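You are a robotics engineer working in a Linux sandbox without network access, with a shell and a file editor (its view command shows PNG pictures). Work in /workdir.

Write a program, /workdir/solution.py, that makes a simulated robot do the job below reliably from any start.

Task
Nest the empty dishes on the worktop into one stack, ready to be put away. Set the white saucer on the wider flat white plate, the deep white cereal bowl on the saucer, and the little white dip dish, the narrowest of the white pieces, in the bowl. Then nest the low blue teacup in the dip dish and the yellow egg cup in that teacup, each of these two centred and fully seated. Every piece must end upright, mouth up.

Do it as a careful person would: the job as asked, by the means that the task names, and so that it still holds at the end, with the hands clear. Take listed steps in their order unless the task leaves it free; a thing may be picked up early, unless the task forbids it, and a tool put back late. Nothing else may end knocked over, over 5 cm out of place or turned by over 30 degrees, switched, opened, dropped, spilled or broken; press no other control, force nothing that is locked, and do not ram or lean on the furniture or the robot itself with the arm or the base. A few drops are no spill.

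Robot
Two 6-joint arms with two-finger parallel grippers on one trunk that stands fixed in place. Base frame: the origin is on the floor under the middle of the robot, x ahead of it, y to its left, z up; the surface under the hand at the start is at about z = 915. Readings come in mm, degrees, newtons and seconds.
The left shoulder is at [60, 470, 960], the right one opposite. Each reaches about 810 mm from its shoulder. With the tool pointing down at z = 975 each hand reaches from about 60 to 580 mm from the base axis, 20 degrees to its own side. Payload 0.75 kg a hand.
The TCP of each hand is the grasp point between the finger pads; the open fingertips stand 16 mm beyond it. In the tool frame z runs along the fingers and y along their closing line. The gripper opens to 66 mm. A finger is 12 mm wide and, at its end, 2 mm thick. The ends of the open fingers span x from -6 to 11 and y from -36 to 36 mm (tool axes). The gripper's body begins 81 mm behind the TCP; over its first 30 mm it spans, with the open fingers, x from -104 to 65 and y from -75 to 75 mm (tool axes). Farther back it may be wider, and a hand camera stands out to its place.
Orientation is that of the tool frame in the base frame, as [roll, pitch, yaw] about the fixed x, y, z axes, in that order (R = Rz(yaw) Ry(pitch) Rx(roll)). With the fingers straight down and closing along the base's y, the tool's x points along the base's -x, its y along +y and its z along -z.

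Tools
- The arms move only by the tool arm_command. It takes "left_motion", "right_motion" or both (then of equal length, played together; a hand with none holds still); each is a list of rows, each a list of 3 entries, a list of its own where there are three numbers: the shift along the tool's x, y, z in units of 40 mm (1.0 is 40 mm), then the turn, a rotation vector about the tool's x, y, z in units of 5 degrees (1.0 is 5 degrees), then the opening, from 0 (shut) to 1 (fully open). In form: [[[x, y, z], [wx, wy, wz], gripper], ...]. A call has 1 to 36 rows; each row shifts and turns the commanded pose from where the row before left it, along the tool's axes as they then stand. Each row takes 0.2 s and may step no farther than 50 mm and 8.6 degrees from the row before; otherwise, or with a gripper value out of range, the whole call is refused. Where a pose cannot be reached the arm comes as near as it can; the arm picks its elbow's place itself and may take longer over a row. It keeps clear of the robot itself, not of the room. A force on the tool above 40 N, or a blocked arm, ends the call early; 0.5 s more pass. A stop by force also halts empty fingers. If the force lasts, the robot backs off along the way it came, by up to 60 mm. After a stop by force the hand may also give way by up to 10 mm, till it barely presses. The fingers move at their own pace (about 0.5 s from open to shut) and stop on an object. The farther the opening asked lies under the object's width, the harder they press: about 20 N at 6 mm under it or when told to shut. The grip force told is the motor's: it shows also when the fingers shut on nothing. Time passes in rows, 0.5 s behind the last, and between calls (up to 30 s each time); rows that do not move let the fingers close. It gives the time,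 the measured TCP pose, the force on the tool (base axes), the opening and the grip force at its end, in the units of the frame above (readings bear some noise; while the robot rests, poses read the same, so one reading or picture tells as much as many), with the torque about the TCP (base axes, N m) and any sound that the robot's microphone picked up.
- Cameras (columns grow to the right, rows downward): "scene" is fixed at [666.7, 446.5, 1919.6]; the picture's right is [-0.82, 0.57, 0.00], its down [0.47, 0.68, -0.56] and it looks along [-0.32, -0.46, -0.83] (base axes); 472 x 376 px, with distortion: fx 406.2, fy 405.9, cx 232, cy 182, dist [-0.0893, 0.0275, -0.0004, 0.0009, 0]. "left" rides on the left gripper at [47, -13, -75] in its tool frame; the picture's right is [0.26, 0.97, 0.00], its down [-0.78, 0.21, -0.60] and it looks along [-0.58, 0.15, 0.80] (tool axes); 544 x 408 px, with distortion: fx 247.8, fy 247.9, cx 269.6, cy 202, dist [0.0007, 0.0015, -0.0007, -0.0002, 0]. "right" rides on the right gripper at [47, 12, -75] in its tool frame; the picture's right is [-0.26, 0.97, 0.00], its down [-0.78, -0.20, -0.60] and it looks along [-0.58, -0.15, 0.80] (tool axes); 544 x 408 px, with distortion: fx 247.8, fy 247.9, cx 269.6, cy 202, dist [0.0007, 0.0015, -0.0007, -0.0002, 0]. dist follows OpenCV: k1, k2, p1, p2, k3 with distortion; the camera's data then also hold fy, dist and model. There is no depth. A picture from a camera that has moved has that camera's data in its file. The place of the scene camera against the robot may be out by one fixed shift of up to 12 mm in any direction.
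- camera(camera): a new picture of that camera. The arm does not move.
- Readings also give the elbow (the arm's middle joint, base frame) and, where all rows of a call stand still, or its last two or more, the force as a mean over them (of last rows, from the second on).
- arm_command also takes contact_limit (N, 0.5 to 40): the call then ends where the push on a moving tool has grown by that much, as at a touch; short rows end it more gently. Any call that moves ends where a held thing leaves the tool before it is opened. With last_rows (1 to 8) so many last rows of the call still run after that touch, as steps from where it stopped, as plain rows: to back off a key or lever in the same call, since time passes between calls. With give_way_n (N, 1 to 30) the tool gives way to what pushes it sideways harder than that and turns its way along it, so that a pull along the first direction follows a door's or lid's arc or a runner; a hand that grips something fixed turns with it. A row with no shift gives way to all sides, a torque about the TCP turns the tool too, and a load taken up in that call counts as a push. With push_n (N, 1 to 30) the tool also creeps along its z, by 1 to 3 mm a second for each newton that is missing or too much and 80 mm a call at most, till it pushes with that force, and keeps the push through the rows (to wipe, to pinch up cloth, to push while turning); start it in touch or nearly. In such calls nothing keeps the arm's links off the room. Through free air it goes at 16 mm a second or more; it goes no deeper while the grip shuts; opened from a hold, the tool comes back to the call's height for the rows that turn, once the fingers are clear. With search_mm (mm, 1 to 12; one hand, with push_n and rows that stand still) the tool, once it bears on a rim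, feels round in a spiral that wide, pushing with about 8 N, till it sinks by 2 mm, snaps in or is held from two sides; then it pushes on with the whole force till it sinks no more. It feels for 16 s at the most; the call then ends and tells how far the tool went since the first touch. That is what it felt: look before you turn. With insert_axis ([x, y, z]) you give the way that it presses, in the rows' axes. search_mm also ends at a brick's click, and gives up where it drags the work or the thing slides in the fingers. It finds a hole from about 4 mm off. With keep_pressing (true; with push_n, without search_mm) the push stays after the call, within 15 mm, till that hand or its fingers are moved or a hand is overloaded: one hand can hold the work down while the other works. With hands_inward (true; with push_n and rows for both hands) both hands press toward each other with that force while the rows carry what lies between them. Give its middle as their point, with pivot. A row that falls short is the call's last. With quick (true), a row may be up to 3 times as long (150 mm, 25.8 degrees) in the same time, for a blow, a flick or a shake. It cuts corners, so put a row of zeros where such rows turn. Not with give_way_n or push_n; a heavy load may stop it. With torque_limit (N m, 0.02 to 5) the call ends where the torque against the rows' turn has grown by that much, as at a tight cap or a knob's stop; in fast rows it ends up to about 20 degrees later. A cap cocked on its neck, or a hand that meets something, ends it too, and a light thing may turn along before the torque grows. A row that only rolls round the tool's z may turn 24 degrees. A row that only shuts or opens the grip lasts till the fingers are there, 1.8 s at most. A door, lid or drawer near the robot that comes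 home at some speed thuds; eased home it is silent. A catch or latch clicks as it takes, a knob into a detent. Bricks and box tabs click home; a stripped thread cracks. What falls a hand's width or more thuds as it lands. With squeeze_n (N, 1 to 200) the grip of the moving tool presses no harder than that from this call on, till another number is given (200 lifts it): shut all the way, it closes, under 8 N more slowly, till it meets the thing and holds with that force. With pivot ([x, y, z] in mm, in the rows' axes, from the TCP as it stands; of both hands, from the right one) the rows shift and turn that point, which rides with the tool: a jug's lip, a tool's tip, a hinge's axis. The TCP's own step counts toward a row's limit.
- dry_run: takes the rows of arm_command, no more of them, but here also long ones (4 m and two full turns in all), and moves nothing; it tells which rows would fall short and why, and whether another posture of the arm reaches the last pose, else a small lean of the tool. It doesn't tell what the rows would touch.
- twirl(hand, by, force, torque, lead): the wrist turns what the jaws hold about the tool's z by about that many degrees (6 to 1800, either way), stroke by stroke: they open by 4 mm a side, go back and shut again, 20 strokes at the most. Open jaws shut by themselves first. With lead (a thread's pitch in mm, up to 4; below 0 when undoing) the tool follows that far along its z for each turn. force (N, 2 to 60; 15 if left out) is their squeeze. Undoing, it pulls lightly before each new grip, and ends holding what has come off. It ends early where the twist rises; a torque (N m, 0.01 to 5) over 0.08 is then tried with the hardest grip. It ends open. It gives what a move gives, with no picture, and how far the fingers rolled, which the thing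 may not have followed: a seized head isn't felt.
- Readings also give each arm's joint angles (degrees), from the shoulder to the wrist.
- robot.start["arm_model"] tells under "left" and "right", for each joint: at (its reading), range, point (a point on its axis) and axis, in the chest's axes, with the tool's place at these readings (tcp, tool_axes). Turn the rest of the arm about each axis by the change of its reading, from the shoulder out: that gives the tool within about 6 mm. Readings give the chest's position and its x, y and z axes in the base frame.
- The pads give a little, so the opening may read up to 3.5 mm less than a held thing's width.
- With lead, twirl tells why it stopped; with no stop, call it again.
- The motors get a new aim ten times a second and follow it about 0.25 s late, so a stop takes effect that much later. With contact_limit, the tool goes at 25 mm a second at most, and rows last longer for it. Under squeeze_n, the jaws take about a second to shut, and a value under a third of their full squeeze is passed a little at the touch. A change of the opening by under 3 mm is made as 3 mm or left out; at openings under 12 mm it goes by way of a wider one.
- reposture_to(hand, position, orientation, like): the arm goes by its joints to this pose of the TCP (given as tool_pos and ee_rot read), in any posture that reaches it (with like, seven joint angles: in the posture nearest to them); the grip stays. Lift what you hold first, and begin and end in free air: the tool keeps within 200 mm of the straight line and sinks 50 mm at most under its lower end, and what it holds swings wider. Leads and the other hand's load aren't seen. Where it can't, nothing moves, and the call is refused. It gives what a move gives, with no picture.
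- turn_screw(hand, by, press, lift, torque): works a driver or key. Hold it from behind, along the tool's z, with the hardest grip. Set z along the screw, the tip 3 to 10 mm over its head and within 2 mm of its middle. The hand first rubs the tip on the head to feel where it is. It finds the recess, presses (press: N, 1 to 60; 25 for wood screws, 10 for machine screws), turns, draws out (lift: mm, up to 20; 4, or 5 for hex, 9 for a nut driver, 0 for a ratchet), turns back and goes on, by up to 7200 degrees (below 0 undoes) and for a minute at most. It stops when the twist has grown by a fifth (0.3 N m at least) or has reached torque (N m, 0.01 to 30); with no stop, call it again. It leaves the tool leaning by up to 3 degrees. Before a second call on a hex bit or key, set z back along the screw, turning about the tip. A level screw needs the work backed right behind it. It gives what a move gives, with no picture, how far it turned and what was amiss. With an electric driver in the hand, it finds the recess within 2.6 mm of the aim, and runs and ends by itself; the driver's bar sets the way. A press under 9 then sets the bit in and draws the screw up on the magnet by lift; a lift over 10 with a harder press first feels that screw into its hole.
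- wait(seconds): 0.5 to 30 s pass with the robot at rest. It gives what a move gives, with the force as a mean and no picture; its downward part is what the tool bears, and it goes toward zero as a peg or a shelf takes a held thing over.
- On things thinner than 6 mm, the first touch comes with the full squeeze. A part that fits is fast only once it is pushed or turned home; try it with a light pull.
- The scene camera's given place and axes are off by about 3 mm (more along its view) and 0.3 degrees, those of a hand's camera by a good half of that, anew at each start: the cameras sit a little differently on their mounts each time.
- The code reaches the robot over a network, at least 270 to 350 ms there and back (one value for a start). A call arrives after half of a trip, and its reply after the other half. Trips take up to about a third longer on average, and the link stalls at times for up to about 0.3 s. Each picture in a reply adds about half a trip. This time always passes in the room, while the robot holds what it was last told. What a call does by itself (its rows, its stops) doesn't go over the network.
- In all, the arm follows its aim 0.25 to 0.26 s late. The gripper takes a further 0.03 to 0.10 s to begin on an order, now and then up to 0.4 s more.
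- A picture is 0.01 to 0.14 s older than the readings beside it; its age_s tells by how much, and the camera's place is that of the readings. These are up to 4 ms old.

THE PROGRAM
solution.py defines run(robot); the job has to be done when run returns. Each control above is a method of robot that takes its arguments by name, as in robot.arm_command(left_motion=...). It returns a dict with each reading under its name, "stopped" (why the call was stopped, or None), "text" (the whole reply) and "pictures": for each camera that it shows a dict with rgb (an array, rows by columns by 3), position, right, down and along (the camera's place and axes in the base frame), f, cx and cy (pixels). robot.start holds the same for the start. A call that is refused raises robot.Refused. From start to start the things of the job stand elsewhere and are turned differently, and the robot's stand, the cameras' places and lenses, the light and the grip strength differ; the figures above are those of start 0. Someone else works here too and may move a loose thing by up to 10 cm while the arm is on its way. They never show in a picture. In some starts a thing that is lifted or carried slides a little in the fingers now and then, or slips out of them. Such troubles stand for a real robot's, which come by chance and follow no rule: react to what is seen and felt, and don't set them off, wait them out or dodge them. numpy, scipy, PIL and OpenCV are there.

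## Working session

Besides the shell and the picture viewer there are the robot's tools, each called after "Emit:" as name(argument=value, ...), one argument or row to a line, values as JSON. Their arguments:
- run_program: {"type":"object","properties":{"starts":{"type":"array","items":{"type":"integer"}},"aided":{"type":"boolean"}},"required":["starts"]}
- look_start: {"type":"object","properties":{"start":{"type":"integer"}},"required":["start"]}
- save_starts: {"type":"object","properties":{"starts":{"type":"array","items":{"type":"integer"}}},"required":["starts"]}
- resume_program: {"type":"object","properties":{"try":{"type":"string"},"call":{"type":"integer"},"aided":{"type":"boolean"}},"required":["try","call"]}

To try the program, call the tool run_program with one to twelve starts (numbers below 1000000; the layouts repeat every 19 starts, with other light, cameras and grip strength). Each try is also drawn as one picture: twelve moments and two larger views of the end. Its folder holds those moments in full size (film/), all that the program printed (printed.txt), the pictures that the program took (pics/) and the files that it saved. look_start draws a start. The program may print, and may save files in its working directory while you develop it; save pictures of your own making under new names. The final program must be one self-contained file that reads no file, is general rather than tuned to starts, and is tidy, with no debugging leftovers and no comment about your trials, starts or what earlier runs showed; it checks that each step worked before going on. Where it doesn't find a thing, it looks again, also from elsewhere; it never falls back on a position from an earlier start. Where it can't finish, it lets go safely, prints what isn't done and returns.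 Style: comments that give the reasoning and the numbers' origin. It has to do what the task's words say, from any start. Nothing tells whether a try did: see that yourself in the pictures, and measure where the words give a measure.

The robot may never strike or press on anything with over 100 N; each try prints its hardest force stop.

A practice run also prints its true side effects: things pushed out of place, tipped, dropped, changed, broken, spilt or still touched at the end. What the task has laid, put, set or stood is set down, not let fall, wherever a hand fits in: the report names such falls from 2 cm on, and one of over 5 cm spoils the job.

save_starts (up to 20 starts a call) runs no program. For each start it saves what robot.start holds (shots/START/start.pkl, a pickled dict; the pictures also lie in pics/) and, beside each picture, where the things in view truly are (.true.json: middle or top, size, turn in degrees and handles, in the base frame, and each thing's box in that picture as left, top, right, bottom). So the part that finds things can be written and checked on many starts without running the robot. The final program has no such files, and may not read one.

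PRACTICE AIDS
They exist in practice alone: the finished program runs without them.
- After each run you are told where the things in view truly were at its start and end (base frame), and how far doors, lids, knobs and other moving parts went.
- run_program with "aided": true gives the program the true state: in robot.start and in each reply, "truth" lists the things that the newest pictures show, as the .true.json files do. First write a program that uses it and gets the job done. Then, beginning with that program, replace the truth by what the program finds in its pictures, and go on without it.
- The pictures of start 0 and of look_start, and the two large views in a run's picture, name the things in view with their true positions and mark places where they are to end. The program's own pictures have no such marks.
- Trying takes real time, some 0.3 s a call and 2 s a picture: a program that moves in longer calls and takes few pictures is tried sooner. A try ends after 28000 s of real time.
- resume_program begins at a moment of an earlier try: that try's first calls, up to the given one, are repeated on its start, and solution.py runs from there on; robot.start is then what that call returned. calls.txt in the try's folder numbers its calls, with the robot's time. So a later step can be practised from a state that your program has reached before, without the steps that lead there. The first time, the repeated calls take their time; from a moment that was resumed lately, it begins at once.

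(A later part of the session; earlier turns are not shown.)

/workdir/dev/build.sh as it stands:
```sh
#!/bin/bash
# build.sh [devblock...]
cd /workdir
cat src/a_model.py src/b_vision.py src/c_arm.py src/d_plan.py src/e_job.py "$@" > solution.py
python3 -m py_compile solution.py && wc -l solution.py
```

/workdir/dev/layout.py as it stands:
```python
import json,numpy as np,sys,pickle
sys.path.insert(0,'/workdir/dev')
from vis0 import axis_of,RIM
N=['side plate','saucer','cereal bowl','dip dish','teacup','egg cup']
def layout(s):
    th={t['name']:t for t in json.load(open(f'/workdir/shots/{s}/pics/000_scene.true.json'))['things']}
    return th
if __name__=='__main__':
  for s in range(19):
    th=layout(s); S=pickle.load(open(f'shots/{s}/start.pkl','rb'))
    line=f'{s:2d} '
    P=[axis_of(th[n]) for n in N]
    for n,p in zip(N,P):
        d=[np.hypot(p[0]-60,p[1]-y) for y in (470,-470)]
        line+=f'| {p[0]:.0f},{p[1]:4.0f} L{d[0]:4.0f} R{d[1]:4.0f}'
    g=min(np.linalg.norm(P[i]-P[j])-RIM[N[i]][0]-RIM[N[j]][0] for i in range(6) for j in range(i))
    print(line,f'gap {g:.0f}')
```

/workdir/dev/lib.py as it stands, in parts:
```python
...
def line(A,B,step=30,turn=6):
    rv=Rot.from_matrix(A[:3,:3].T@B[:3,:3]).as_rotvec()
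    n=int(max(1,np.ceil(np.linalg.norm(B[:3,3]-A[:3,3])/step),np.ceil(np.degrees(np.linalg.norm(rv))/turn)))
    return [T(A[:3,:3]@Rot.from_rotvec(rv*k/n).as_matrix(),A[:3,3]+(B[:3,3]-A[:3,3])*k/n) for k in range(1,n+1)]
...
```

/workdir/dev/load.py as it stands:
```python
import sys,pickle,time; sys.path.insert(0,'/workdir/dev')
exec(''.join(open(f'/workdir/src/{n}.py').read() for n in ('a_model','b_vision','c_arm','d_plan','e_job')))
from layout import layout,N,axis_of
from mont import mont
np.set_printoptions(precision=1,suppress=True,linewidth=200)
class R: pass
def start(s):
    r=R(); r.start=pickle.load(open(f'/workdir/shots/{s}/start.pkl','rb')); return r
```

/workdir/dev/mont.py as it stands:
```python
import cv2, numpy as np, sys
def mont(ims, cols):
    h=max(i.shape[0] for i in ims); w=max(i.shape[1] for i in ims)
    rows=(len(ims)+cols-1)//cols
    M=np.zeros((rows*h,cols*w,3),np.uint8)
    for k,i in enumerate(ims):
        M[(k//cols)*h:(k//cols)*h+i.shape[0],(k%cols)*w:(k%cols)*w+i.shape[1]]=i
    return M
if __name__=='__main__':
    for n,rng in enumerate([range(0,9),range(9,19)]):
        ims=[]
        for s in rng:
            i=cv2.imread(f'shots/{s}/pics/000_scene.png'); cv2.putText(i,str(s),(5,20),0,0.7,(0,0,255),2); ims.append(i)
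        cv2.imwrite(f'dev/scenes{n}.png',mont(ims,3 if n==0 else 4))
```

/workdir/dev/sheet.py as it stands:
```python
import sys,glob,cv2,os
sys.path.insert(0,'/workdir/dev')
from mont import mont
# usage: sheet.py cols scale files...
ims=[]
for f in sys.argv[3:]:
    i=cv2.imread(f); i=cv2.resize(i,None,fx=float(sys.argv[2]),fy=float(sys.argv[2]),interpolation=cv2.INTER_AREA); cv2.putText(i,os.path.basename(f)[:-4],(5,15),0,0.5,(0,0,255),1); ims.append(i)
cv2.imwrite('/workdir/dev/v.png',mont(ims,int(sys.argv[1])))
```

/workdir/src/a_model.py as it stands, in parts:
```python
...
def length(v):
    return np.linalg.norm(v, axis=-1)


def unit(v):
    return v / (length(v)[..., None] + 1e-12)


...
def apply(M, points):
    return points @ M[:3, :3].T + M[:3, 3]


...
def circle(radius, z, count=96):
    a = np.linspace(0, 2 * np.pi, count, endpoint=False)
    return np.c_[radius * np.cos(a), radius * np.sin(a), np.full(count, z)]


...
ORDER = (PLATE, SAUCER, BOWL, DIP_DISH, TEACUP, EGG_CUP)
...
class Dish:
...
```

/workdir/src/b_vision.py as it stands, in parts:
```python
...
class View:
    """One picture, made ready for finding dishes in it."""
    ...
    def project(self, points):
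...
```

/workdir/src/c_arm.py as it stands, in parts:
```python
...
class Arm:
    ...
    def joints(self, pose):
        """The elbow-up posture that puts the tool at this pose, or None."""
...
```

View /workdir/runs/011_start10/film.png

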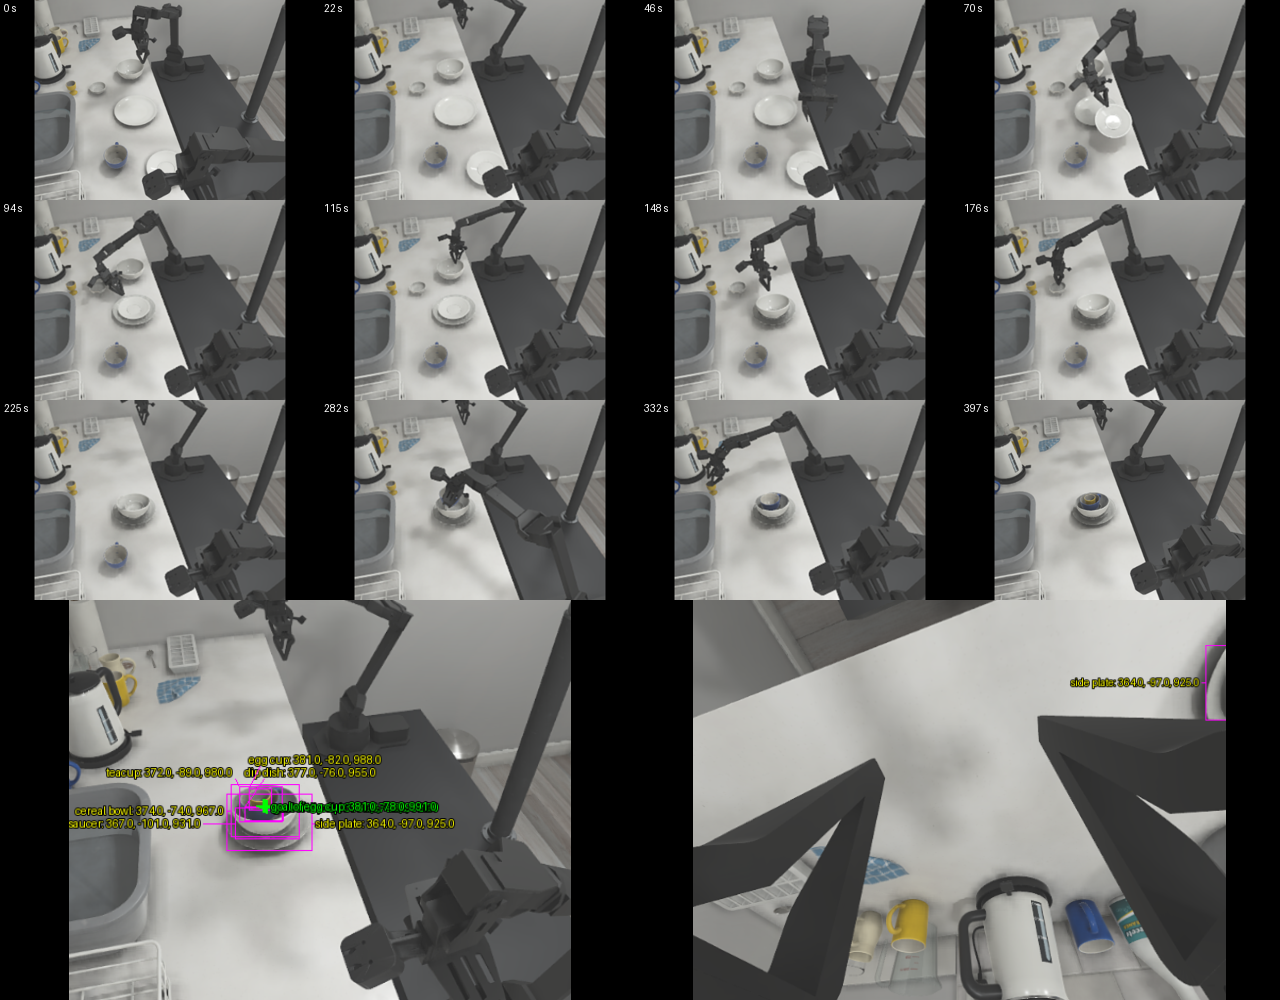

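```bash
cd /workdir && cat runs/011_start13/trace.txt | cut -c1-260 | head -60
```

```text
  5 look sau 0.94/1.00 est [271.4 270.7 915. ] t0.0 true [273. 283. 915.] t0 z935
  7 look tea 0.64/1.00 est [515.4 247.2 915. ] t0.0 true [509.9 260.2 915. ] t0 z977
  9 look pla 0.96/0.85 est [349.5  45.5 915. ] t0.0 true [352.  55. 915.] t0 z935
  11 look egg 0.82/1.00 est [544.5  32.8 915. ] t0.0 true [537.  47. 915.] t0 z977
  14 look dip 0.81/1.00 est [ 549.7 -142.6  915. ] t0.0 true [ 547. -148.  915.] t0 z945
  16 look bow 0.81/1.00 est [ 342.9 -204.5  915. ] t0.0 true [ 346. -208.  915.] t0 z983
   16 plan saucer left 0 1 90 None w 66.0 F [6.9, -0.3, 4.7] true [273. 283. 915.] t0 z935
  19 look pla 0.96/0.79 est [350.2  45.5 915. ] t0.0 true [352.  55. 915.] t0 z935
  21 look sau 0.96/0.92 est [272.6 272.  915. ] t0.0 true [273. 283. 915.] t0 z935
  25 look sau 0.66/0.47 est [271.1 271.7 915. ] t0.0 true [273. 283. 915.] t0 z935
   34 near [-0.4 -1.4 -0.2] w 27.9 F [0.0, 1.4, -7.6] true [273. 283. 915.] t0 z935
   35 shut w 2.8 F [-0.6, 2.1, -0.3] true [276. 285. 912.] t4 z942
  38 check sau 0.62/0.54 est [263.9 271.3 949.6] t20.4 true [269. 278. 914.] t22 z1011
  45 check sau 0.84/0.38 est [225.8 255.2 949.9] t19.8 true [229. 260. 919.] t21 z1011
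  45 sight sau 0.21/0.10 0.81/0.37 est [225.2 255.2 950.2] t19.6 true [229. 260. 919.] t21 z1011 rel [-123.6  214.9   44.6] true [-123.  205.]
   50 to 20 [ 86.4 -70.2  16. ] w 0.6 F [0.4, -1.1, 2.0] true [232. 263. 906.] t21 z998
  51 check sau 0.86/0.40 est [228.5 258.1 936.9] t19.7 true [232. 263. 906.] t21 z998
  51 sight sau 0.15/0.07 0.84/0.40 est [227.8 258.1 937.1] t19.6 true [232. 263. 906.] t21 z998 rel [-120.   218.1   31.5] true [-120.  208.]
   56 to 6 [ 86.2 -72.   17.8] w 0.6 F [-7.9, 12.8, -3.7] true [230. 264. 892.] t20 z983
  57 check sau 0.74/0.55 est [225.  260.9 920.6] t22.0 true [230. 264. 892.] t20 z983
  57 sight sau 0.21/0.05 0.73/0.55 est [224.8 260.9 920.5] t22.0 true [230. 264. 892.] t20 z983 rel [-125.6  218.    14.7] true [-122.  209.]
   59 seat [ 89.1 -58.1  10.4] w 2.8 F [1.4, -1.5, 9.3] true [230. 263. 914.] t1 z937
   61 open w 17.7 F [-3.2, 5.8, 1.7] true [229. 264. 915.] t0 z935
   64 out w 17.7 F [-13.6, 8.7, 10.8] true [229. 264. 915.] t0 z935
  68 look sau 0.21/0.57 0.26/0.52 est [483.7 155.  921.5] t1.4 true [229. 264. 915.] t0 z935 rel [-33.3   1.6  16.5] true [-51. 240.]
  72 look sau 0.43/0.91 0.46/0.95 est [351.5 -58.1 920.9] t2.8 true [161. 302. 799.] t35 z936 rel [-1.1 -0.2 15.9] true [-119.  278.]
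   STOP 76 clock: 154.0 left_tool_pos: [265.6, 397.4, 947.0] left_ee_rot: [124.6, -27.2, 71.6] left_ft_force: [-5.1, 0.0, 0.6] left_moment: [0.2, -0.11, 0.35] left_grip_width: 64.8 left_grip_force: 0.0 left_joint angles: [64.7, -46.0, 0.0, 168.9, -74.4, 53.5, 
## 76 Trying again: stopped in row 9 (left hand): the force on the tool passed its limit at 40 N (the readings are from after the stop); the commanded pose is now the measured one
   76 plan saucer left 0 1 90 None w 64.8 F [-5.1, 0.0, 0.6] true [160. 302. 799.] t34 z935
  78 look pla 0.78/0.76 est [273.5  17.4 915. ] t0.0 true [280.  24. 915.] t0 z935
  80 look pla 0.88/0.75 est [276.    9.1 915. ] t0.0 true [280.  24. 915.] t0 z935
  84 look pla 0.46/1.00 est [ 643.6 -839.9  915. ] t0.0 true [280.  24. 915.] t0 z935
  86 look pla 0.54/0.62 est [ 375.5 -180.5  915. ] t0.0 true [280.  24. 915.] t0 z935
  88 look pla 0.93/0.40 est [277.8  27.  915. ] t0.0 true [280.  24. 915.] t0 z935
  91 look pla 0.78/0.58 est [270.1  14.7 915. ] t0.0 true [280.  24. 915.] t0 z935
  93 look pla 0.35/1.00 est [731.6 249.7 915. ] t0.0 true [280.  24. 915.] t0 z935
  95 look pla 0.52/0.83 est [700.  492.6 915. ] t0.0 true [280.  24. 915.] t0 z935
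  97 look pla 0.49/1.00 est [851.5 513.7 915. ] t0.0 true [280.  24. 915.] t0 z935
## 97 Trying again: the plate does not show clearly
   97 plan saucer left 0 1 90 None w 66.0 F [-25.1, -0.5, -7.6] true [159. 302. 800.] t34 z932
  99 look pla 0.51/1.00 est [843.1 508.9 915. ] t0.0 true [280.  24. 915.] t0 z935
  101 look sau 0.00/0.00 0.14/0.87 est [319.   31.3 921.1] t2.6 true [158. 302. 800.] t33 z932 rel [-525.  -476.9   16.1] true [-122.  278.]
  103 look sau 0.45/0.39 0.34/1.00 est [507.4  44.8 920.8] t3.1 true [158. 302. 800.] t33 z932 rel [-494.1 -461.5   15.8] true [-122.  278.]
  107 look sau 0.00/0.00 0.30/1.00 est [-240.6 -432.3  920.2] t1.6 true [158. 302. 800.] t33 z932 rel [-509.3 -445.7   15.2] true [-122.  278.]
  109 look sau 0.00/0.00 0.23/0.94 est [-207.  -442.1  921.3] t3.7 true [158. 302. 800.] t33 z932 rel [-493.1 -449.2   16.3] true [-122.  278.]
  111 look sau 0.00/0.00 0.27/0.93 est [-238.2 -433.8  920.1] t1.4 true [158. 302. 800.] t33 z932 rel [-510.3 -444.9   15.1] true [-122.  278.]
  114 look sau 0.00/0.00 0.04/1.00 est [  -33.3 -1107.    921. ] t0.7 true [158. 302. 800.] t33 z932 rel [-512.4 -465.1   16. ] true [-122.  278.]
  116 look sau 0.00/0.00 0.04/1.00 est [  -8.6 -862.6  921. ] t1.3 true [158. 302. 800.] t33 z932 rel [-490.8 -459.9   16. ] true [-122.  278.]
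  118 look sau 0.00/0.00 0.16/0.95 est [   8.3 -627.5  920.9] t3.0 true [158. 302. 800.] t33 z932 rel [-474.3 -459.5   15.9] true [-122.  278.]
  122 look sau 0.37/0.56 0.27/0.71 est [-248.7 -685.3  920.9] t2.3 true [150. 301. 804.] t23 z904 rel [-493.3 -462.1   15.9] true [-130.  277.]
  124 look sau 0.97/0.56 0.28/0.78 est [-226.1 -459.4  920.2] t0.5 true [150. 301. 804.] t23 z904 rel [-493.4 -461.4   15.2] true [-130.  277.]
## 124 Trying again: the saucer does not show clearly
   124 plan saucer right 0 1 315 None w 66.0 F [-1.9, -0.1, -0.7] true [150. 301. 804.] t23 z904
  127 look pla 0.87/0.72 est [276.   29.2 915. ] t0.0 true [280.  24. 915.] t0 z935
  130 look sau 0.00/0.00 0.25/0.86 est [-226.8 -495.7  920.1] t2.8 true [150. 301. 804.] t23 z904 rel [-502.5 -526.8   15.1] true [-130.  277.]
  133 look sau 0.00/0.00 0.32/1.00 est [-248.5 -456.2  920. ] t1.7 true [150. 301. 804.] t23 z904 rel [-518.5 -488.5   15. ] true [-130.  277.]
  137 look sau 0.00/0.00 0.28/1.00 est [-242.3 -488.   919.6] t0.6 true [150. 301. 804.] t23 z903 rel [-514.4 -500.1   14.6] true [-130.  277.]
  139 look sau 0.00/0.00 0.33/1.00 est [-245.1 -494.8  919.7] t1.7 true [150. 301. 804.] t23 z903 rel [-514.6 -502.6   14.7] true [-130.  277.]
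  141 look sau 0.00/0.00 0.34/0.99 est [-239.1 -490.6  920.3] t2.4 true [150. 301. 804.] t23 z903 rel [-514.  -496.5   15.3] true [-130.  277.]
   STOP 142 clock: 353.7 left_tool_pos: [251.2, 481.2, 1179.6] left_ee_rot: [-178.7, 0.2, -179.5] left_ft_force: [0.5, -0.6, 3.6] left_moment: [-0.04, 0.39, 0.03] left_grip_width: 66.0 left_grip_force: 0.2 left_joint angles: [-4.7, -26.7, 0.0, 92.2, 1.4, 114.5
```

```bash
cd /workdir; nproc; free -g | head -2; ls runs/011_start13 | head -20; sed -n 36,60p runs/011_start13/calls.txt | cut -c1-300; cd dev; python3 -c "
import pickle,numpy as np
np.set_printoptions(precision=1,suppress=True,linewidth=200)
for e in pickle.load(open('../runs/011_start13/joints.pkl','rb')):
    if 30<e['n']<66: print(e['n'],e['rows'],e['cmd'],e['q'],e['dp'])
"
```

```text
2
               total        used        free      shared  buff/cache   available
Mem:               3           0           3           0           0           3
calls.txt
film
film.png
fit005_sau.jpg
fit007_tea.jpg
fit009_pla.jpg
fit011_egg.jpg
fit014_dip.jpg
fit016_bow.jpg
fit019_pla.jpg
fit021_sau.jpg
fit025_sau.jpg
fit038_sau.jpg
fit045_sau.jpg
fit051_sau.jpg
fit057_sau.jpg
fit068_sau.jpg
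fit072_sau.jpg
fit078_pla.jpg
fit080_pla.jpg
36 78.8 s arm_command
37 80.0 s arm_command
38 80.3 s camera
39 83.6 s arm_command
40 85.1 s arm_command
41 86.1 s arm_command
42 87.2 s arm_command
43 88.2 s arm_command
44 89.3 s arm_command
45 89.7 s camera
46 91.5 s arm_command
47 92.5 s arm_command
48 93.5 s arm_command
49 94.5 s arm_command
50 95.6 s arm_command
51 95.9 s camera
52 97.7 s arm_command
53 98.8 s arm_command
54 99.8 s arm_command
55 100.8 s arm_command
56 101.9 s arm_command
57 102.2 s camera
58 106.6 s arm_command
59 107.7 s arm_command
60 109.0 s arm_command
31 1 [-80.5   9.7 113.8  35.7  89.5 132.9] [-80.7  11.1 113.2  35.7  89.9 132.6] [0.7 2.2 4. ]
32 1 [-80.6   9.8 113.5  35.7  89.7 132.8] [-80.7  11.  113.2  35.7  89.9 132.6] [0.3 1.1 4.6]
33 1 [-80.7   9.9 113.3  35.7  89.9 132.7] [-80.7  11.  113.2  35.8  89.9 132.4] [-0.2  0.1  5. ]
34 1 [-80.8  10.  113.   35.6  90.1 132.8] [-80.7  10.9 113.2  35.8  90.  132.5] [-0.6 -1.3  4.8]
35 1 [-80.8  10.  113.   35.6  90.1 132.8] [-80.7  11.  113.1  35.8  90.3 132.3] [-0.7 -1.4  4. ]
36 12 [-80.8   5.  107.3  35.8  98.5 139.3] [-81.    6.7 107.8  35.7  98.3 138.5] [ 1.3 -0.1  9.9]
37 2 [-80.6   4.2 107.1  36.2  98.9 139.6] [-80.9   5.7 107.5  36.   98.7 138.9] [2.5 0.7 9.4]
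39 10 [-62.3  23.4  77.5  14.8 123.1 112.4] [-62.6  22.9  77.9  15.  122.8 112.5] [ 1.  -0.3 -1. ]
40 10 [-43.7  31.1  66.7 -21.6 125.7  62.3] [-58.5  27.1  74.2   7.9 125.3 102.7] [ 27.6 -19.8   6.5]
41 10 [-31.8  18.   83.4 -45.2  93.8  19.9] [-58.4  27.3  73.9   7.6 125.5 101.9] [ 71.4 -54.7  27.1]
42 10 [-36.8  -0.1 103.6 -44.2  49.8 -19.8] [-58.4  27.4  73.8   7.3 125.5 101.6] [101.5 -76.7  48.1]
43 1 [-36.6  -0.  105.4 -46.4  48.  -17. ] [-58.3  27.6  73.9   7.  125.3 101.3] [101.7 -76.1  43.7]
44 1 [-36.2   0.2 105.5 -47.9  48.6 -16.3] [-58.3  28.3  73.9   7.3 125.5 100.9] [100.8 -76.8  46.8]
46 2 [-36.9   0.9 107.  -48.   46.7 -15.5] [-58.1  28.2  75.8   7.5 123.  100.8] [ 97.  -80.7  44.2]
47 1 [-36.9   0.7 107.6 -48.9  46.  -14.2] [-58.1  28.6  75.8   7.5 123.1 100.9] [ 97.  -81.   45.6]
48 1 [-36.8   0.6 107.9 -49.8  45.8 -13.4] [-58.1  28.6  75.8   7.3 123.2 101. ] [ 97.3 -80.8  45.7]
49 1 [-36.6   0.9 107.5 -49.6  46.5 -14.1] [-58.1  28.6  75.8   7.6 123.2 100.8] [ 96.6 -81.3  45.8]
50 1 [-36.9   0.8 107.3 -48.5  46.5 -14.9] [-58.1  28.6  75.9   7.7 123.1 100.9] [ 96.2 -81.5  46. ]
52 2 [-37.1   1.2 109.8 -51.2  43.6 -10.9] [-57.7  29.1  77.2   7.1 121.  101.1] [ 94.4 -82.7  43.9]
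53 1 [-36.7   1.5 109.6 -52.   44.5 -10.8] [-57.7  29.5  77.3   7.2 121.  100.9] [ 94.2 -82.9  46.2]
54 1 [-37.1   1.7 108.7 -49.6  45.1 -13.2] [-57.7  29.5  77.6   7.3 120.5 100.6] [ 94.1 -82.8  48.6]
55 1 [-37.5   1.2 109.3 -49.1  43.6 -12.6] [-57.5  29.5  77.7   6.6 120.3 101.1] [ 95.1 -82.1  49.5]
56 1 [-37.2   1.2 109.9 -50.9  43.4 -11. ] [-57.5  29.5  77.7   6.5 120.9 101.2] [ 96.1 -83.3  47.8]
58 15 [-36.    4.6 114.2 -57.6  40.1  -1.4] [-58.1  32.7  78.7   6.5 116.   99.5] [ 98.4 -69.4  40.1]
59 1 [-35.6   4.6 114.6 -59.8  40.3   0.6] [-58.3  32.8  78.8   6.6 116.   99.4] [ 98.9 -69.4  40.4]
60 1 [-35.6   4.6 114.6 -59.8  40.3   0.6] [-58.3  33.4  78.7   6.6 116.3  99.7] [ 99.7 -69.8  43.3]
61 1 [-35.6   4.6 114.6 -59.8  40.3   0.6] [-58.3  33.7  78.8   6.6 116.2  99.6] [ 99.9 -70.   45.4]
63 53 [-54.   27.   80.2   7.2 120.9 100.7] [-58.6   5.  124.3  77.1  22.3 175. ] [-88.8  92.8  46. ]
64 7 [-54.4  20.9  90.1   5.8 117.4 100.1] [-56.6   6.6 122.6  78.3  20.8 175.9] [-127.5  119.1   46. ]
```

View /workdir/runs/011_start13/film.png

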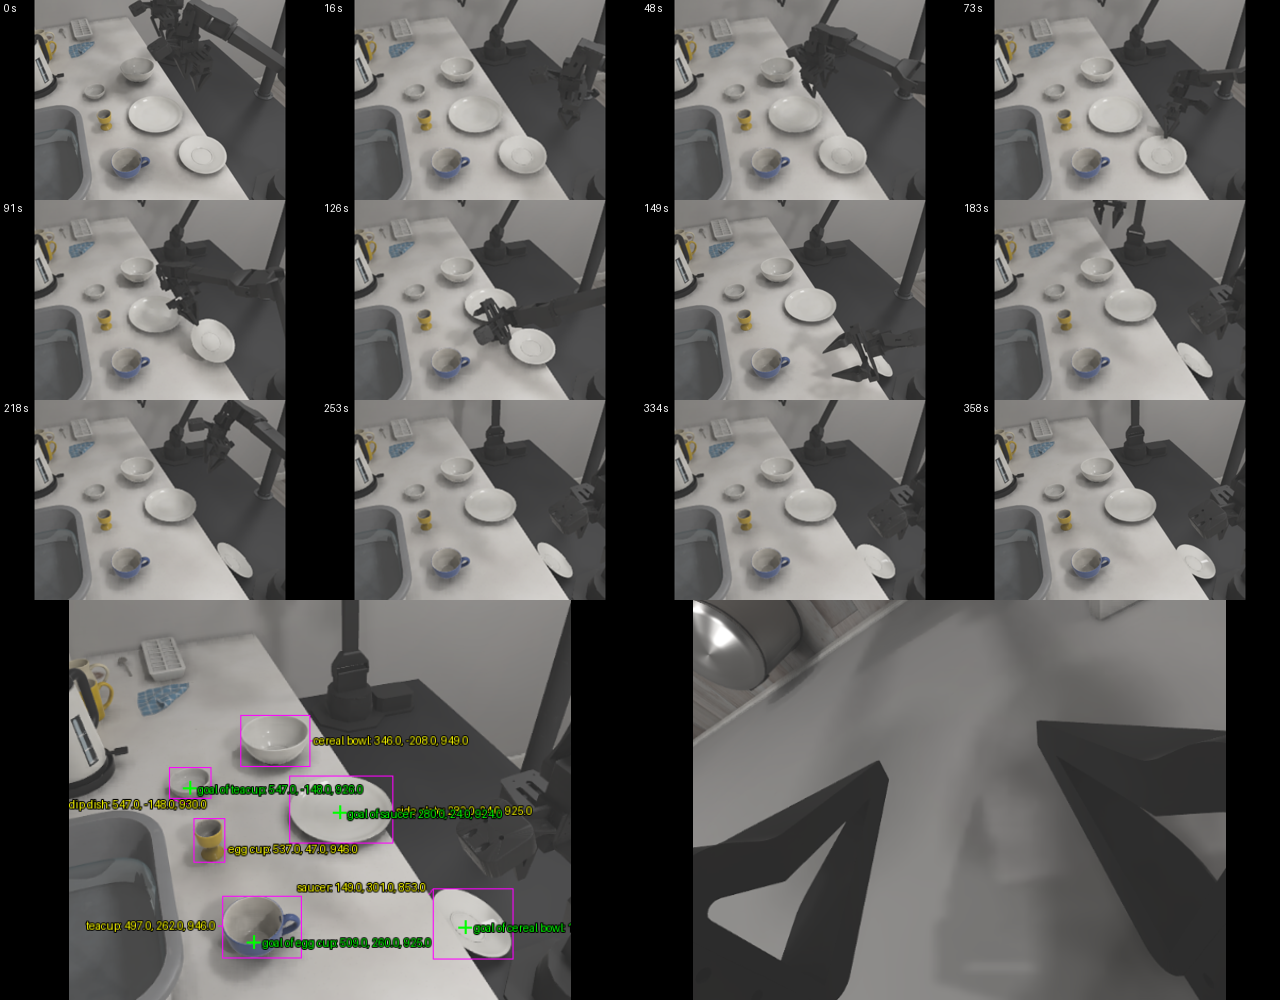

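```bash
cd /workdir && R=runs/011_start10; python3 dev/sheet.py 3 0.9 $R/fit023_sau.jpg $R/fit039_sau.jpg $R/fit047_sau.jpg $R/fit060_bow.jpg $R/fit074_bow.jpg $R/fit082_bow.jpg $R/fit116_dip.jpg $R/fit168_tea.jpg $R/fit218_egg.jpg
```

```text
(no output)
```

View /workdir/dev/v.png

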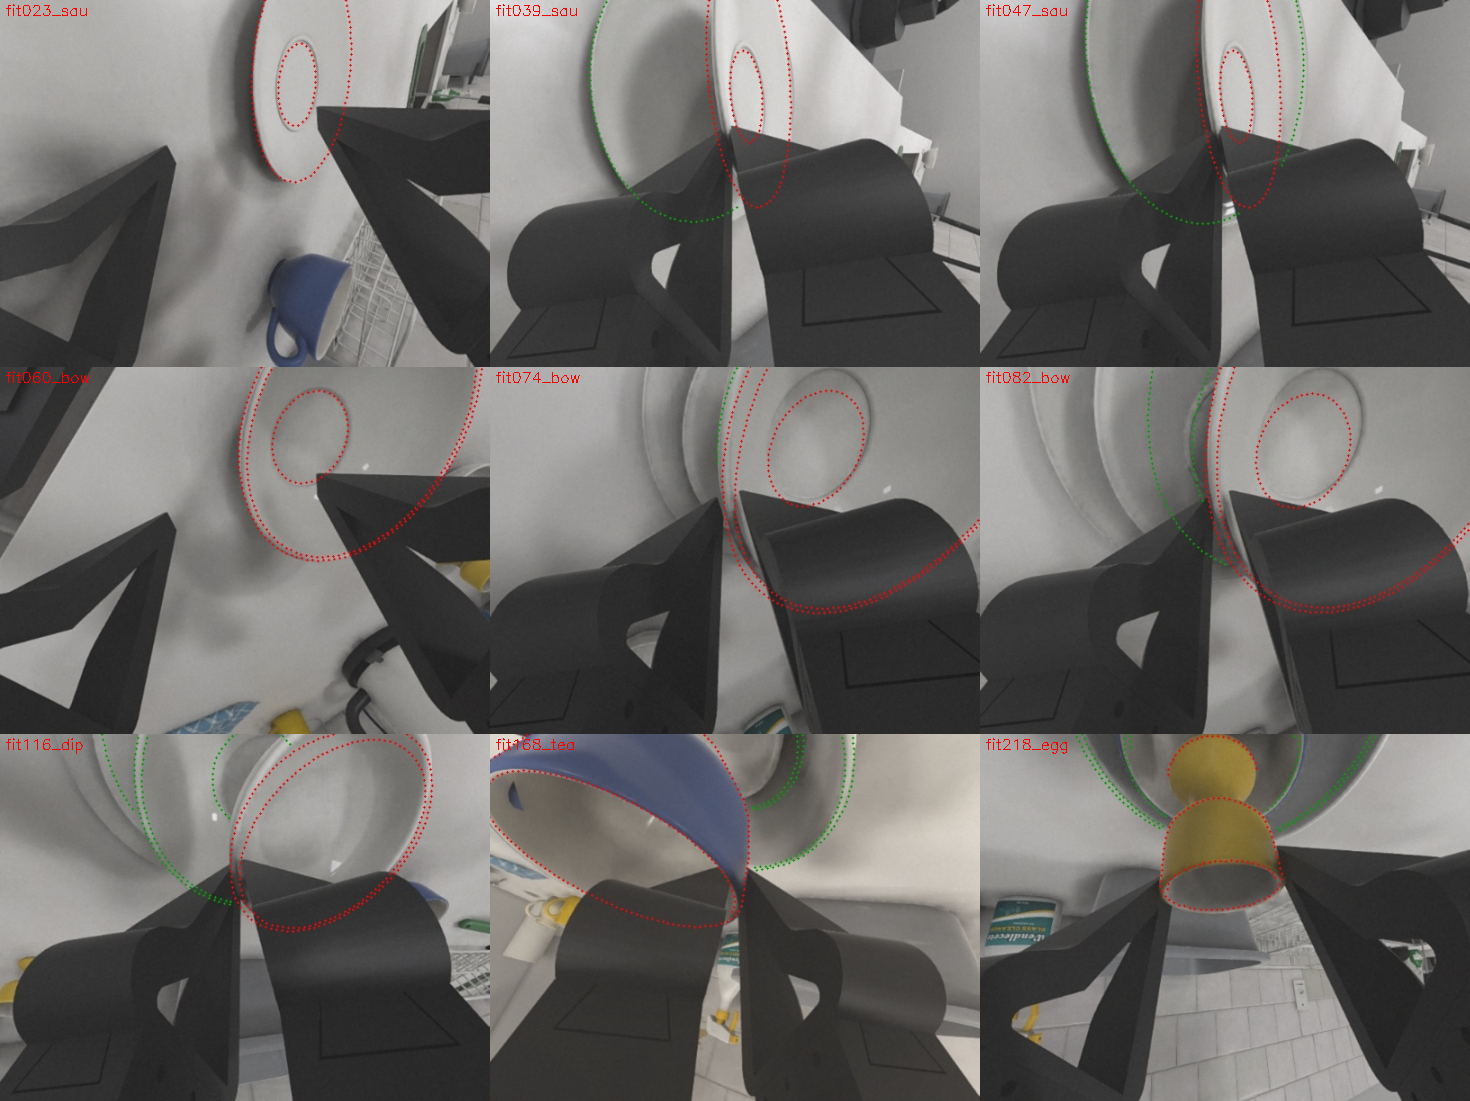

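```bash
cd /workdir/dev; cat > tfric.py <<'E'
import pickle,sys,numpy as np,cv2
np.set_printoptions(precision=2,suppress=True,linewidth=200)
im=np.full((660,1500,3),255,np.uint8)
for r,run in enumerate(sys.argv[1:3]):
    L=pickle.load(open(f'../runs/{run}/joints.pkl','rb'))
    prev={}
    for e in L:
        if e['cmd'] is None or e['q'] is None: continue
        p=prev.get(e['side']); prev[e['side']]=e
        if p is None: continue
        dq=e['q']-p['q']; lead=e['cmd']-e['q']
        if abs(lead).max()>5: continue
        for j in range(6):
            x=np.sign(dq[j])*np.log1p(abs(dq[j])/0.1)/7
            c=(0,0,255) if e['side']=='left' else (255,0,0)
            cv2.circle(im,(int(125+250*j+x*120),int(165+330*r-lead[j]*60)),2,c,-1 if e['load'] else 1)
    for j in range(6):
        cv2.line(im,(250*j,165+330*r),(250*j+240,165+330*r),(0,0,0)); cv2.line(im,(125+250*j,330*r+15),(125+250*j,330*r+315),(0,0,0))
        for v in(-2,-1,1,2): cv2.line(im,(250*j,165+330*r-v*60),(250*j+240,165+330*r-v*60),(200,200,200))
cv2.imwrite('v.png',im)
E
python3 tfric.py 011_start10 011_start13; python3 -c "
from load import *
for s in range(19):
    L=layout(s); print(s,' '.join(f'{k[:5]} {np.round(v[:2]).astype(int)}' for k,v in L.items()) if isinstance(L,dict) else L)
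" | cut -c1-200
```

```text
Traceback (most recent call last):
  File "<string>", line 4, in <module>
    L=layout(s); print(s,' '.join(f'{k[:5]} {np.round(v[:2]).astype(int)}' for k,v in L.items()) if isinstance(L,dict) else L)
                         ~~~~~~~~^^^^^^^^^^^^^^^^^^^^^^^^^^^^^^^^^^^^^^^^^^^^^^^^^^^^^^^^^^^^^^^
  File "<string>", line 4, in <genexpr>
    L=layout(s); print(s,' '.join(f'{k[:5]} {np.round(v[:2]).astype(int)}' for k,v in L.items()) if isinstance(L,dict) else L)
                                                      ~^^^^
KeyError: slice(None, 2, None)
```

View /workdir/dev/v.png

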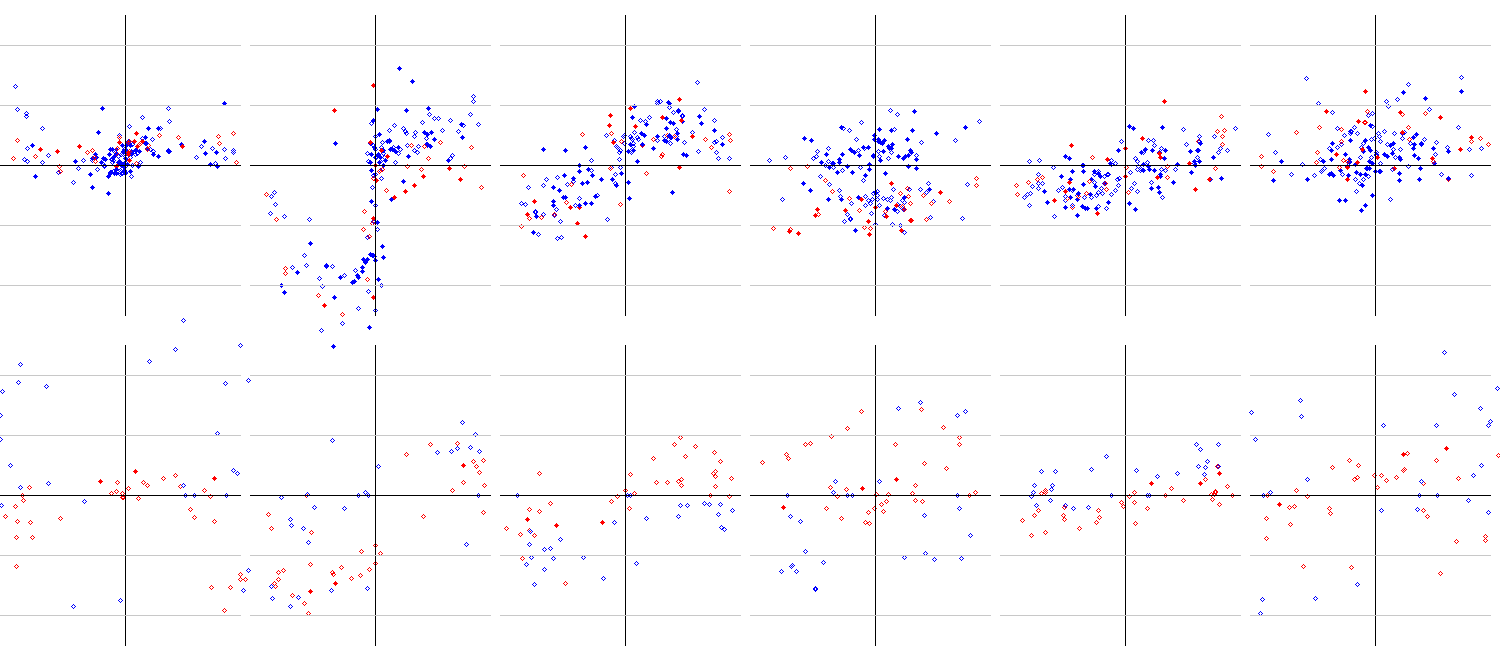

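```bash
cd /workdir/dev; cat > tzoom.py <<'E'
from load import *
L={e['n']:e for e in pickle.load(open('../runs/011_start10/log.pkl','rb'))}
ims=[]
for n,box in((20,(130,0,430,260)),(23,(200,0,500,260)),(39,(150,0,450,260)),(58,(130,0,430,260)),(60,(230,0,530,260)),(74,(230,0,530,260))):
    g=L[n]['pic']['rgb'][box[1]:box[3],box[0]:box[2]].mean(2).astype(np.float32)
    h=g-cv2.GaussianBlur(g,(0,0),8); ims.append(cv2.resize(np.clip(128+6*cv2.GaussianBlur(h,(0,0),.7),0,255).astype(np.uint8),None,fx=1.65,fy=1.65,interpolation=cv2.INTER_CUBIC))
cv2.imwrite('v.png',np.vstack([np.hstack(ims[:3]),np.hstack(ims[3:])]))
E
python3 tzoom.py; cat layout.py; python3 layout.py | cut -c1-220
cat > block_probe.py <<'E'

def run(robot):
    np.set_printoptions(precision=1,suppress=True,linewidth=200)
    def show(t,r): print('==',t,{k:v for k,v in r.items() if k not in('text','pictures','truth') and not k.startswith(('left_','right_','chest'))},[r.get('left_tool_pos'),r.get('left_ee_rot'),r.get('left_joint angles')],'|',[l for l in r['text'].split('\n') if not l.startswith(('left_','right_','chest'))])
    print(robot.start['arm_model']['left']['range']); show('start',robot.start)
    show('zero',robot.arm_command(left_motion=[[[0,0,0],[0,0,0],1]]))
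    rows=[[[0,0,0],[0,-1,0],1]]*12
    show('dry',robot.dry_run(left_motion=rows))
    rows2=[[[0,0,0],[0,1,0],1]]*12
    show('dry2',robot.dry_run(left_motion=rows2))
    show('dry3',robot.dry_run(left_motion=[[[0,-1,0],[0,0,0],1]]*17))
    r=robot.arm_command(left_motion=rows); show('go',r)
    if abs(r['left_joint angles'][5])<120:
        robot.arm_command(left_motion=rows2); r=robot.arm_command(left_motion=rows2); show('go2',r)
    show('zero',robot.arm_command(left_motion=[[[0,0,0],[0,0,0],1]]))
    r=robot.arm_command(left_motion=[[[0,0,1],[0,0,0],1]]); show('z40',r)
    r=robot.reposture_to(hand='left',position=r['left_tool_pos'],orientation=r['left_ee_rot']); show('rep',r)
    r=robot.reposture_to(hand='left',position=[280,300,1160],orientation=[180,0,180]); show('rep',r)
    show('zero',robot.arm_command(left_motion=[[[0,0,0],[0,0,0],1]]))
    r=robot.arm_command(left_motion=[[[0,-0.5,0],[0,0,0],1]]*25); show('hit',r); print(r['right_tool_pos'])
    show('zero',robot.arm_command(left_motion=[[[0,0,0],[0,0,0],1]]))
    show('back',robot.arm_command(left_motion=[[[0,1,0],[0,0,0],1]]*2))
E
./build.sh dev/block_probe.py
```

```text
import json,numpy as np,sys,pickle
sys.path.insert(0,'/workdir/dev')
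from vis0 import axis_of,RIM
N=['side plate','saucer','cereal bowl','dip dish','teacup','egg cup']
def layout(s):
    th={t['name']:t for t in json.load(open(f'/workdir/shots/{s}/pics/000_scene.true.json'))['things']}
    return th
if __name__=='__main__':
  for s in range(19):
    th=layout(s); S=pickle.load(open(f'shots/{s}/start.pkl','rb'))
    line=f'{s:2d} '
    P=[axis_of(th[n]) for n in N]
    for n,p in zip(N,P):
        d=[np.hypot(p[0]-60,p[1]-y) for y in (470,-470)]
        line+=f'| {p[0]:.0f},{p[1]:4.0f} L{d[0]:4.0f} R{d[1]:4.0f}'
    g=min(np.linalg.norm(P[i]-P[j])-RIM[N[i]][0]-RIM[N[j]][0] for i in range(6) for j in range(i))
    print(line,f'gap {g:.0f}')
1161 solution.pyTraceback (most recent call last):
  File "/workdir/dev/layout.py", line 10, in <module>
    th=layout(s); S=pickle.load(open(f'shots/{s}/start.pkl','rb'))
                                ~~~~^^^^^^^^^^^^^^^^^^^^^^^^^^^^^
FileNotFoundError: [Errno 2] No such file or directory: 'shots/0/start.pkl'
```

View /workdir/dev/v.png

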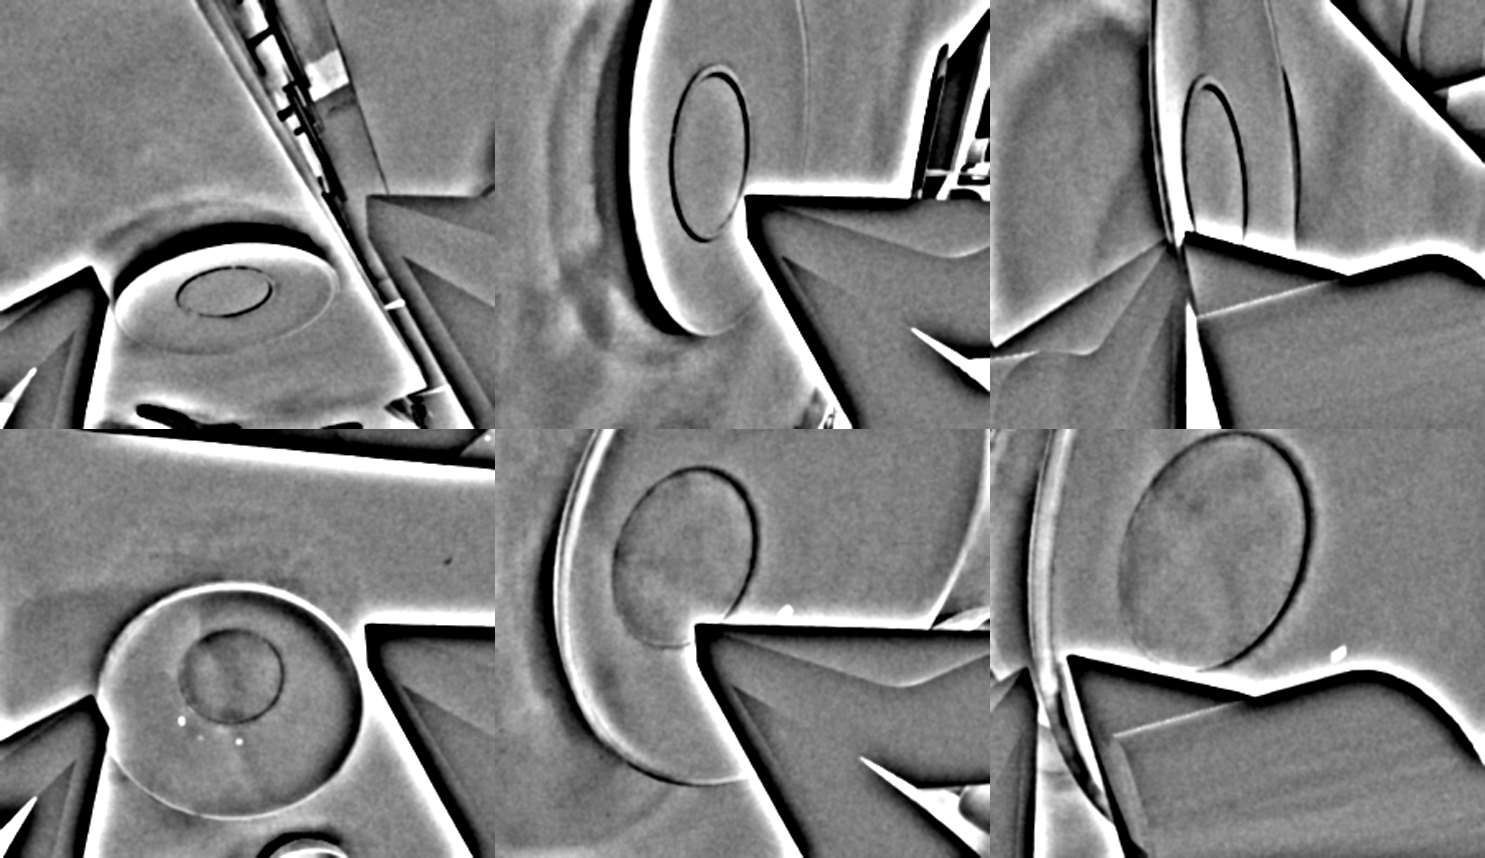

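```bash
cd /workdir; python3 dev/layout.py | cut -c1-200; cd dev; cat > tring.py <<'E'
from load import *
SH={s.name:s for s in ORDER}
for run in ('011_start10','011_start13','011_start18'):
  for e in pickle.load(open(f'../runs/{run}/log.pkl','rb')):
    f=e['found']
    if e['fn']!='look' or len(f)>1 or f[0]['name'] not in('saucer','bowl') or f[0]['match']<.6 or f[0]['seen']<.8: continue
    v=View(e['pic']); v.pose=e['pose']; d=Dish(SH[f[0]['name']],f[0]['foot'],f[0]['axis'])
    g=cv2.GaussianBlur(v.channels[0],(0,0),.6); h=g-cv2.GaussianBlur(g,(0,0),3)
    best=[]
    for z in np.arange(0,16,.5):
        for r in np.arange(24,44,.25):
            p=v.project(apply(d.pose,circle(r,z))).astype(np.float32)
            best.append((np.clip(cv2.remap(h,p[None],None,cv2.INTER_LINEAR),-4,4).mean(),r,z))
    ray=d.foot-v.eye
    print(run,e['n'],d.shape.name,'dist %.0f elev %.0f'%(length(ray),np.degrees(np.arcsin(-unit(ray)[2]))),np.round(min(best),2),np.round(max(best),2))
E
python3 tring.py
```

```text
 0 | 312,-138 L 658 R 417| 435, 256 L 432 R 817| 364,-496 L1013 R 305| 497,-333 L 914 R 458| 497,  75 L 589 R 698| 666,-251 L 942 R 644 gap 74
 1 | 321,  39 L 504 R 572| 345, 379 L 299 R 896| 409,-341 L 883 R 372| 490,-172 L 773 R 523| 497, 339 L 456 R 920| 664, -84 L 820 R 717 gap 39
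 2 | 408, -22 L 603 R 567| 315, 353 L 281 R 862| 386,-251 L 791 R 393| 577,-387 L1001 R 524| 439, 167 L 485 R 742| 674,-140 L 866 R 697 gap 49
 3 | 470,  11 L 615 R 632| 472, 218 L 483 R 802| 401,-270 L 815 R 395| 598,-242 L 892 R 584| 595, 374 L 544 R 999| 727,-163 L 920 R 734 gap 32
 4 | 449,  23 L 593 R 628| 402, 337 L 367 R 876| 402,-330 L 870 R 370| 669,-256 L 948 R 646| 584, 288 L 555 R 922| 695,-107 L 858 R 731 gap 70
 5 | 304, 105 L 439 R 625| 286, 313 L 275 R 815| 363,-138 L 679 R 449| 564, -50 L 724 R 656| 497, 214 L 506 R 811| 661,-106 L 832 R 703 gap 34
 6 | 407,  -8 L 591 R 578| 338, 231 L 367 R 754| 377,-322 L 853 R 350| 541,-315 L 921 R 505| 502, 276 L 483 R 867| 685, -81 L 833 R 736 gap 47
 7 | 416,-102 L 674 R 512| 489, 351 L 445 R 926| 391,-316 L 853 R 365| 560,-372 L 979 R 510| 555, 194 L 567 R 828| 687,-178 L 902 R 692 gap 40
 8 | 480, -80 L 692 R 573| 381, 340 L 346 R 871| 373,-407 L 931 R 319| 624,-369 L1011 R 573| 584, 123 L 628 R 791| 541,-224 L 844 R 540 gap 31
 9 | 480,-180 L 774 R 510| 326, 157 L 411 R 681| 400,-392 L 927 R 349| 604,-377 L1007 R 552| 570,   8 L 688 R 699| 771,-242 L1006 R 747 gap 52
10 | 358, -91 L 635 R 482| 297, 235 L 334 R 744| 339,-372 L 887 R 296| 524,-287 L 888 R 499| 474, 166 L 514 R 759| 652,-301 L 972 R 616 gap 61
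11 | 420, -58 L 639 R 547| 321, 223 L 359 R 741| 324,-408 L 917 R 271| 576,-309 L 934 R 541| 506, 281 L 484 R 873| 614,-157 L 837 R 636 gap 76
12 | 530,-130 L 762 R 580| 530, 224 L 530 R 838| 401,-328 L 868 R 369| 654,-334 L1000 R 609| 592,  49 L 678 R 743| 730,-209 L 954 R 719 gap 46
13 | 352,  55 L 507 R 601| 273, 283 L 283 R 783| 346,-208 L 736 R 388| 547,-148 L 787 R 584| 510, 260 L 496 R 858| 537,  47 L 638 R 703 gap 60
14 | 379, -50 L 610 R 527| 358, 306 L 340 R 831| 365,-399 L 921 R 313| 546,-321 L 928 R 508| 530, 176 L 554 R 799| 685,-157 L 885 R 699 gap 80
15 | 365,  49 L 520 R 602| 327, 396 L 277 R 906| 358,-320 L 844 R 334| 556,-112 L 765 R 612| 513, 285 L 489 R 880| 672, -54 L 806 R 740 gap 62
16 | 378,  28 L 545 R 591| 396, 325 L 366 R 863| 349,-231 L 758 R 375| 546,-284 L 897 R 520| 590, 185 L 601 R 842| 720,-155 L 909 R 731 gap 86
17 | 463, 114 L 538 R 710| 345, 342 L 312 R 861| 368,-183 L 722 R 421| 549, -81 L 737 R 625| 539, 285 L 513 R 893| 670, -63 L 810 R 733 gap 44
18 | 373, 362 L 331 R 889| 287, 715 L 334 R1207| 306,  68 L 471 R 592| 531,  85 L 608 R 728| 510, 640 L 482 R1198| 634, 278 L 605 R 943 gap 108
011_start10 5 saucer dist 303 elev 61 [-2.8 30.8  6. ] [ 1.5 27.8  4.5]
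011_start10 16 bowl dist 329 elev 67 [-3.1 33.8 11. ] [ 1.5 38.2 10. ]
011_start10 20 saucer dist 291 elev 31 [-3.1 33.2  5. ] [ 2.3 27.8  5. ]
011_start10 58 bowl dist 289 elev 66 [-3.1 33.5 11. ] [ 1.9 38.2 11. ]
011_start13 5 saucer dist 301 elev 60 [-2.5 31.   6.5] [ 1.4 27.5  5.5]
011_start13 16 bowl dist 344 elev 62 [-3.  32.8  9. ] [ 1.9 39.2 10. ]
011_start13 21 saucer dist 233 elev 60 [-2.9 31.   5.5] [ 2.  28.5  5. ]
011_start18 5 saucer dist 299 elev 61 [-3.1 32.2  3.5] [ 1.6 26.2  7. ]
011_start18 15 bowl dist 327 elev 64 [-2.  33.2 13. ] [ 1.2 39.2 12.5]
011_start18 19 saucer dist 238 elev 61 [-2.5 32.8  2.5] [ 1.6 27.8  5.5]
```

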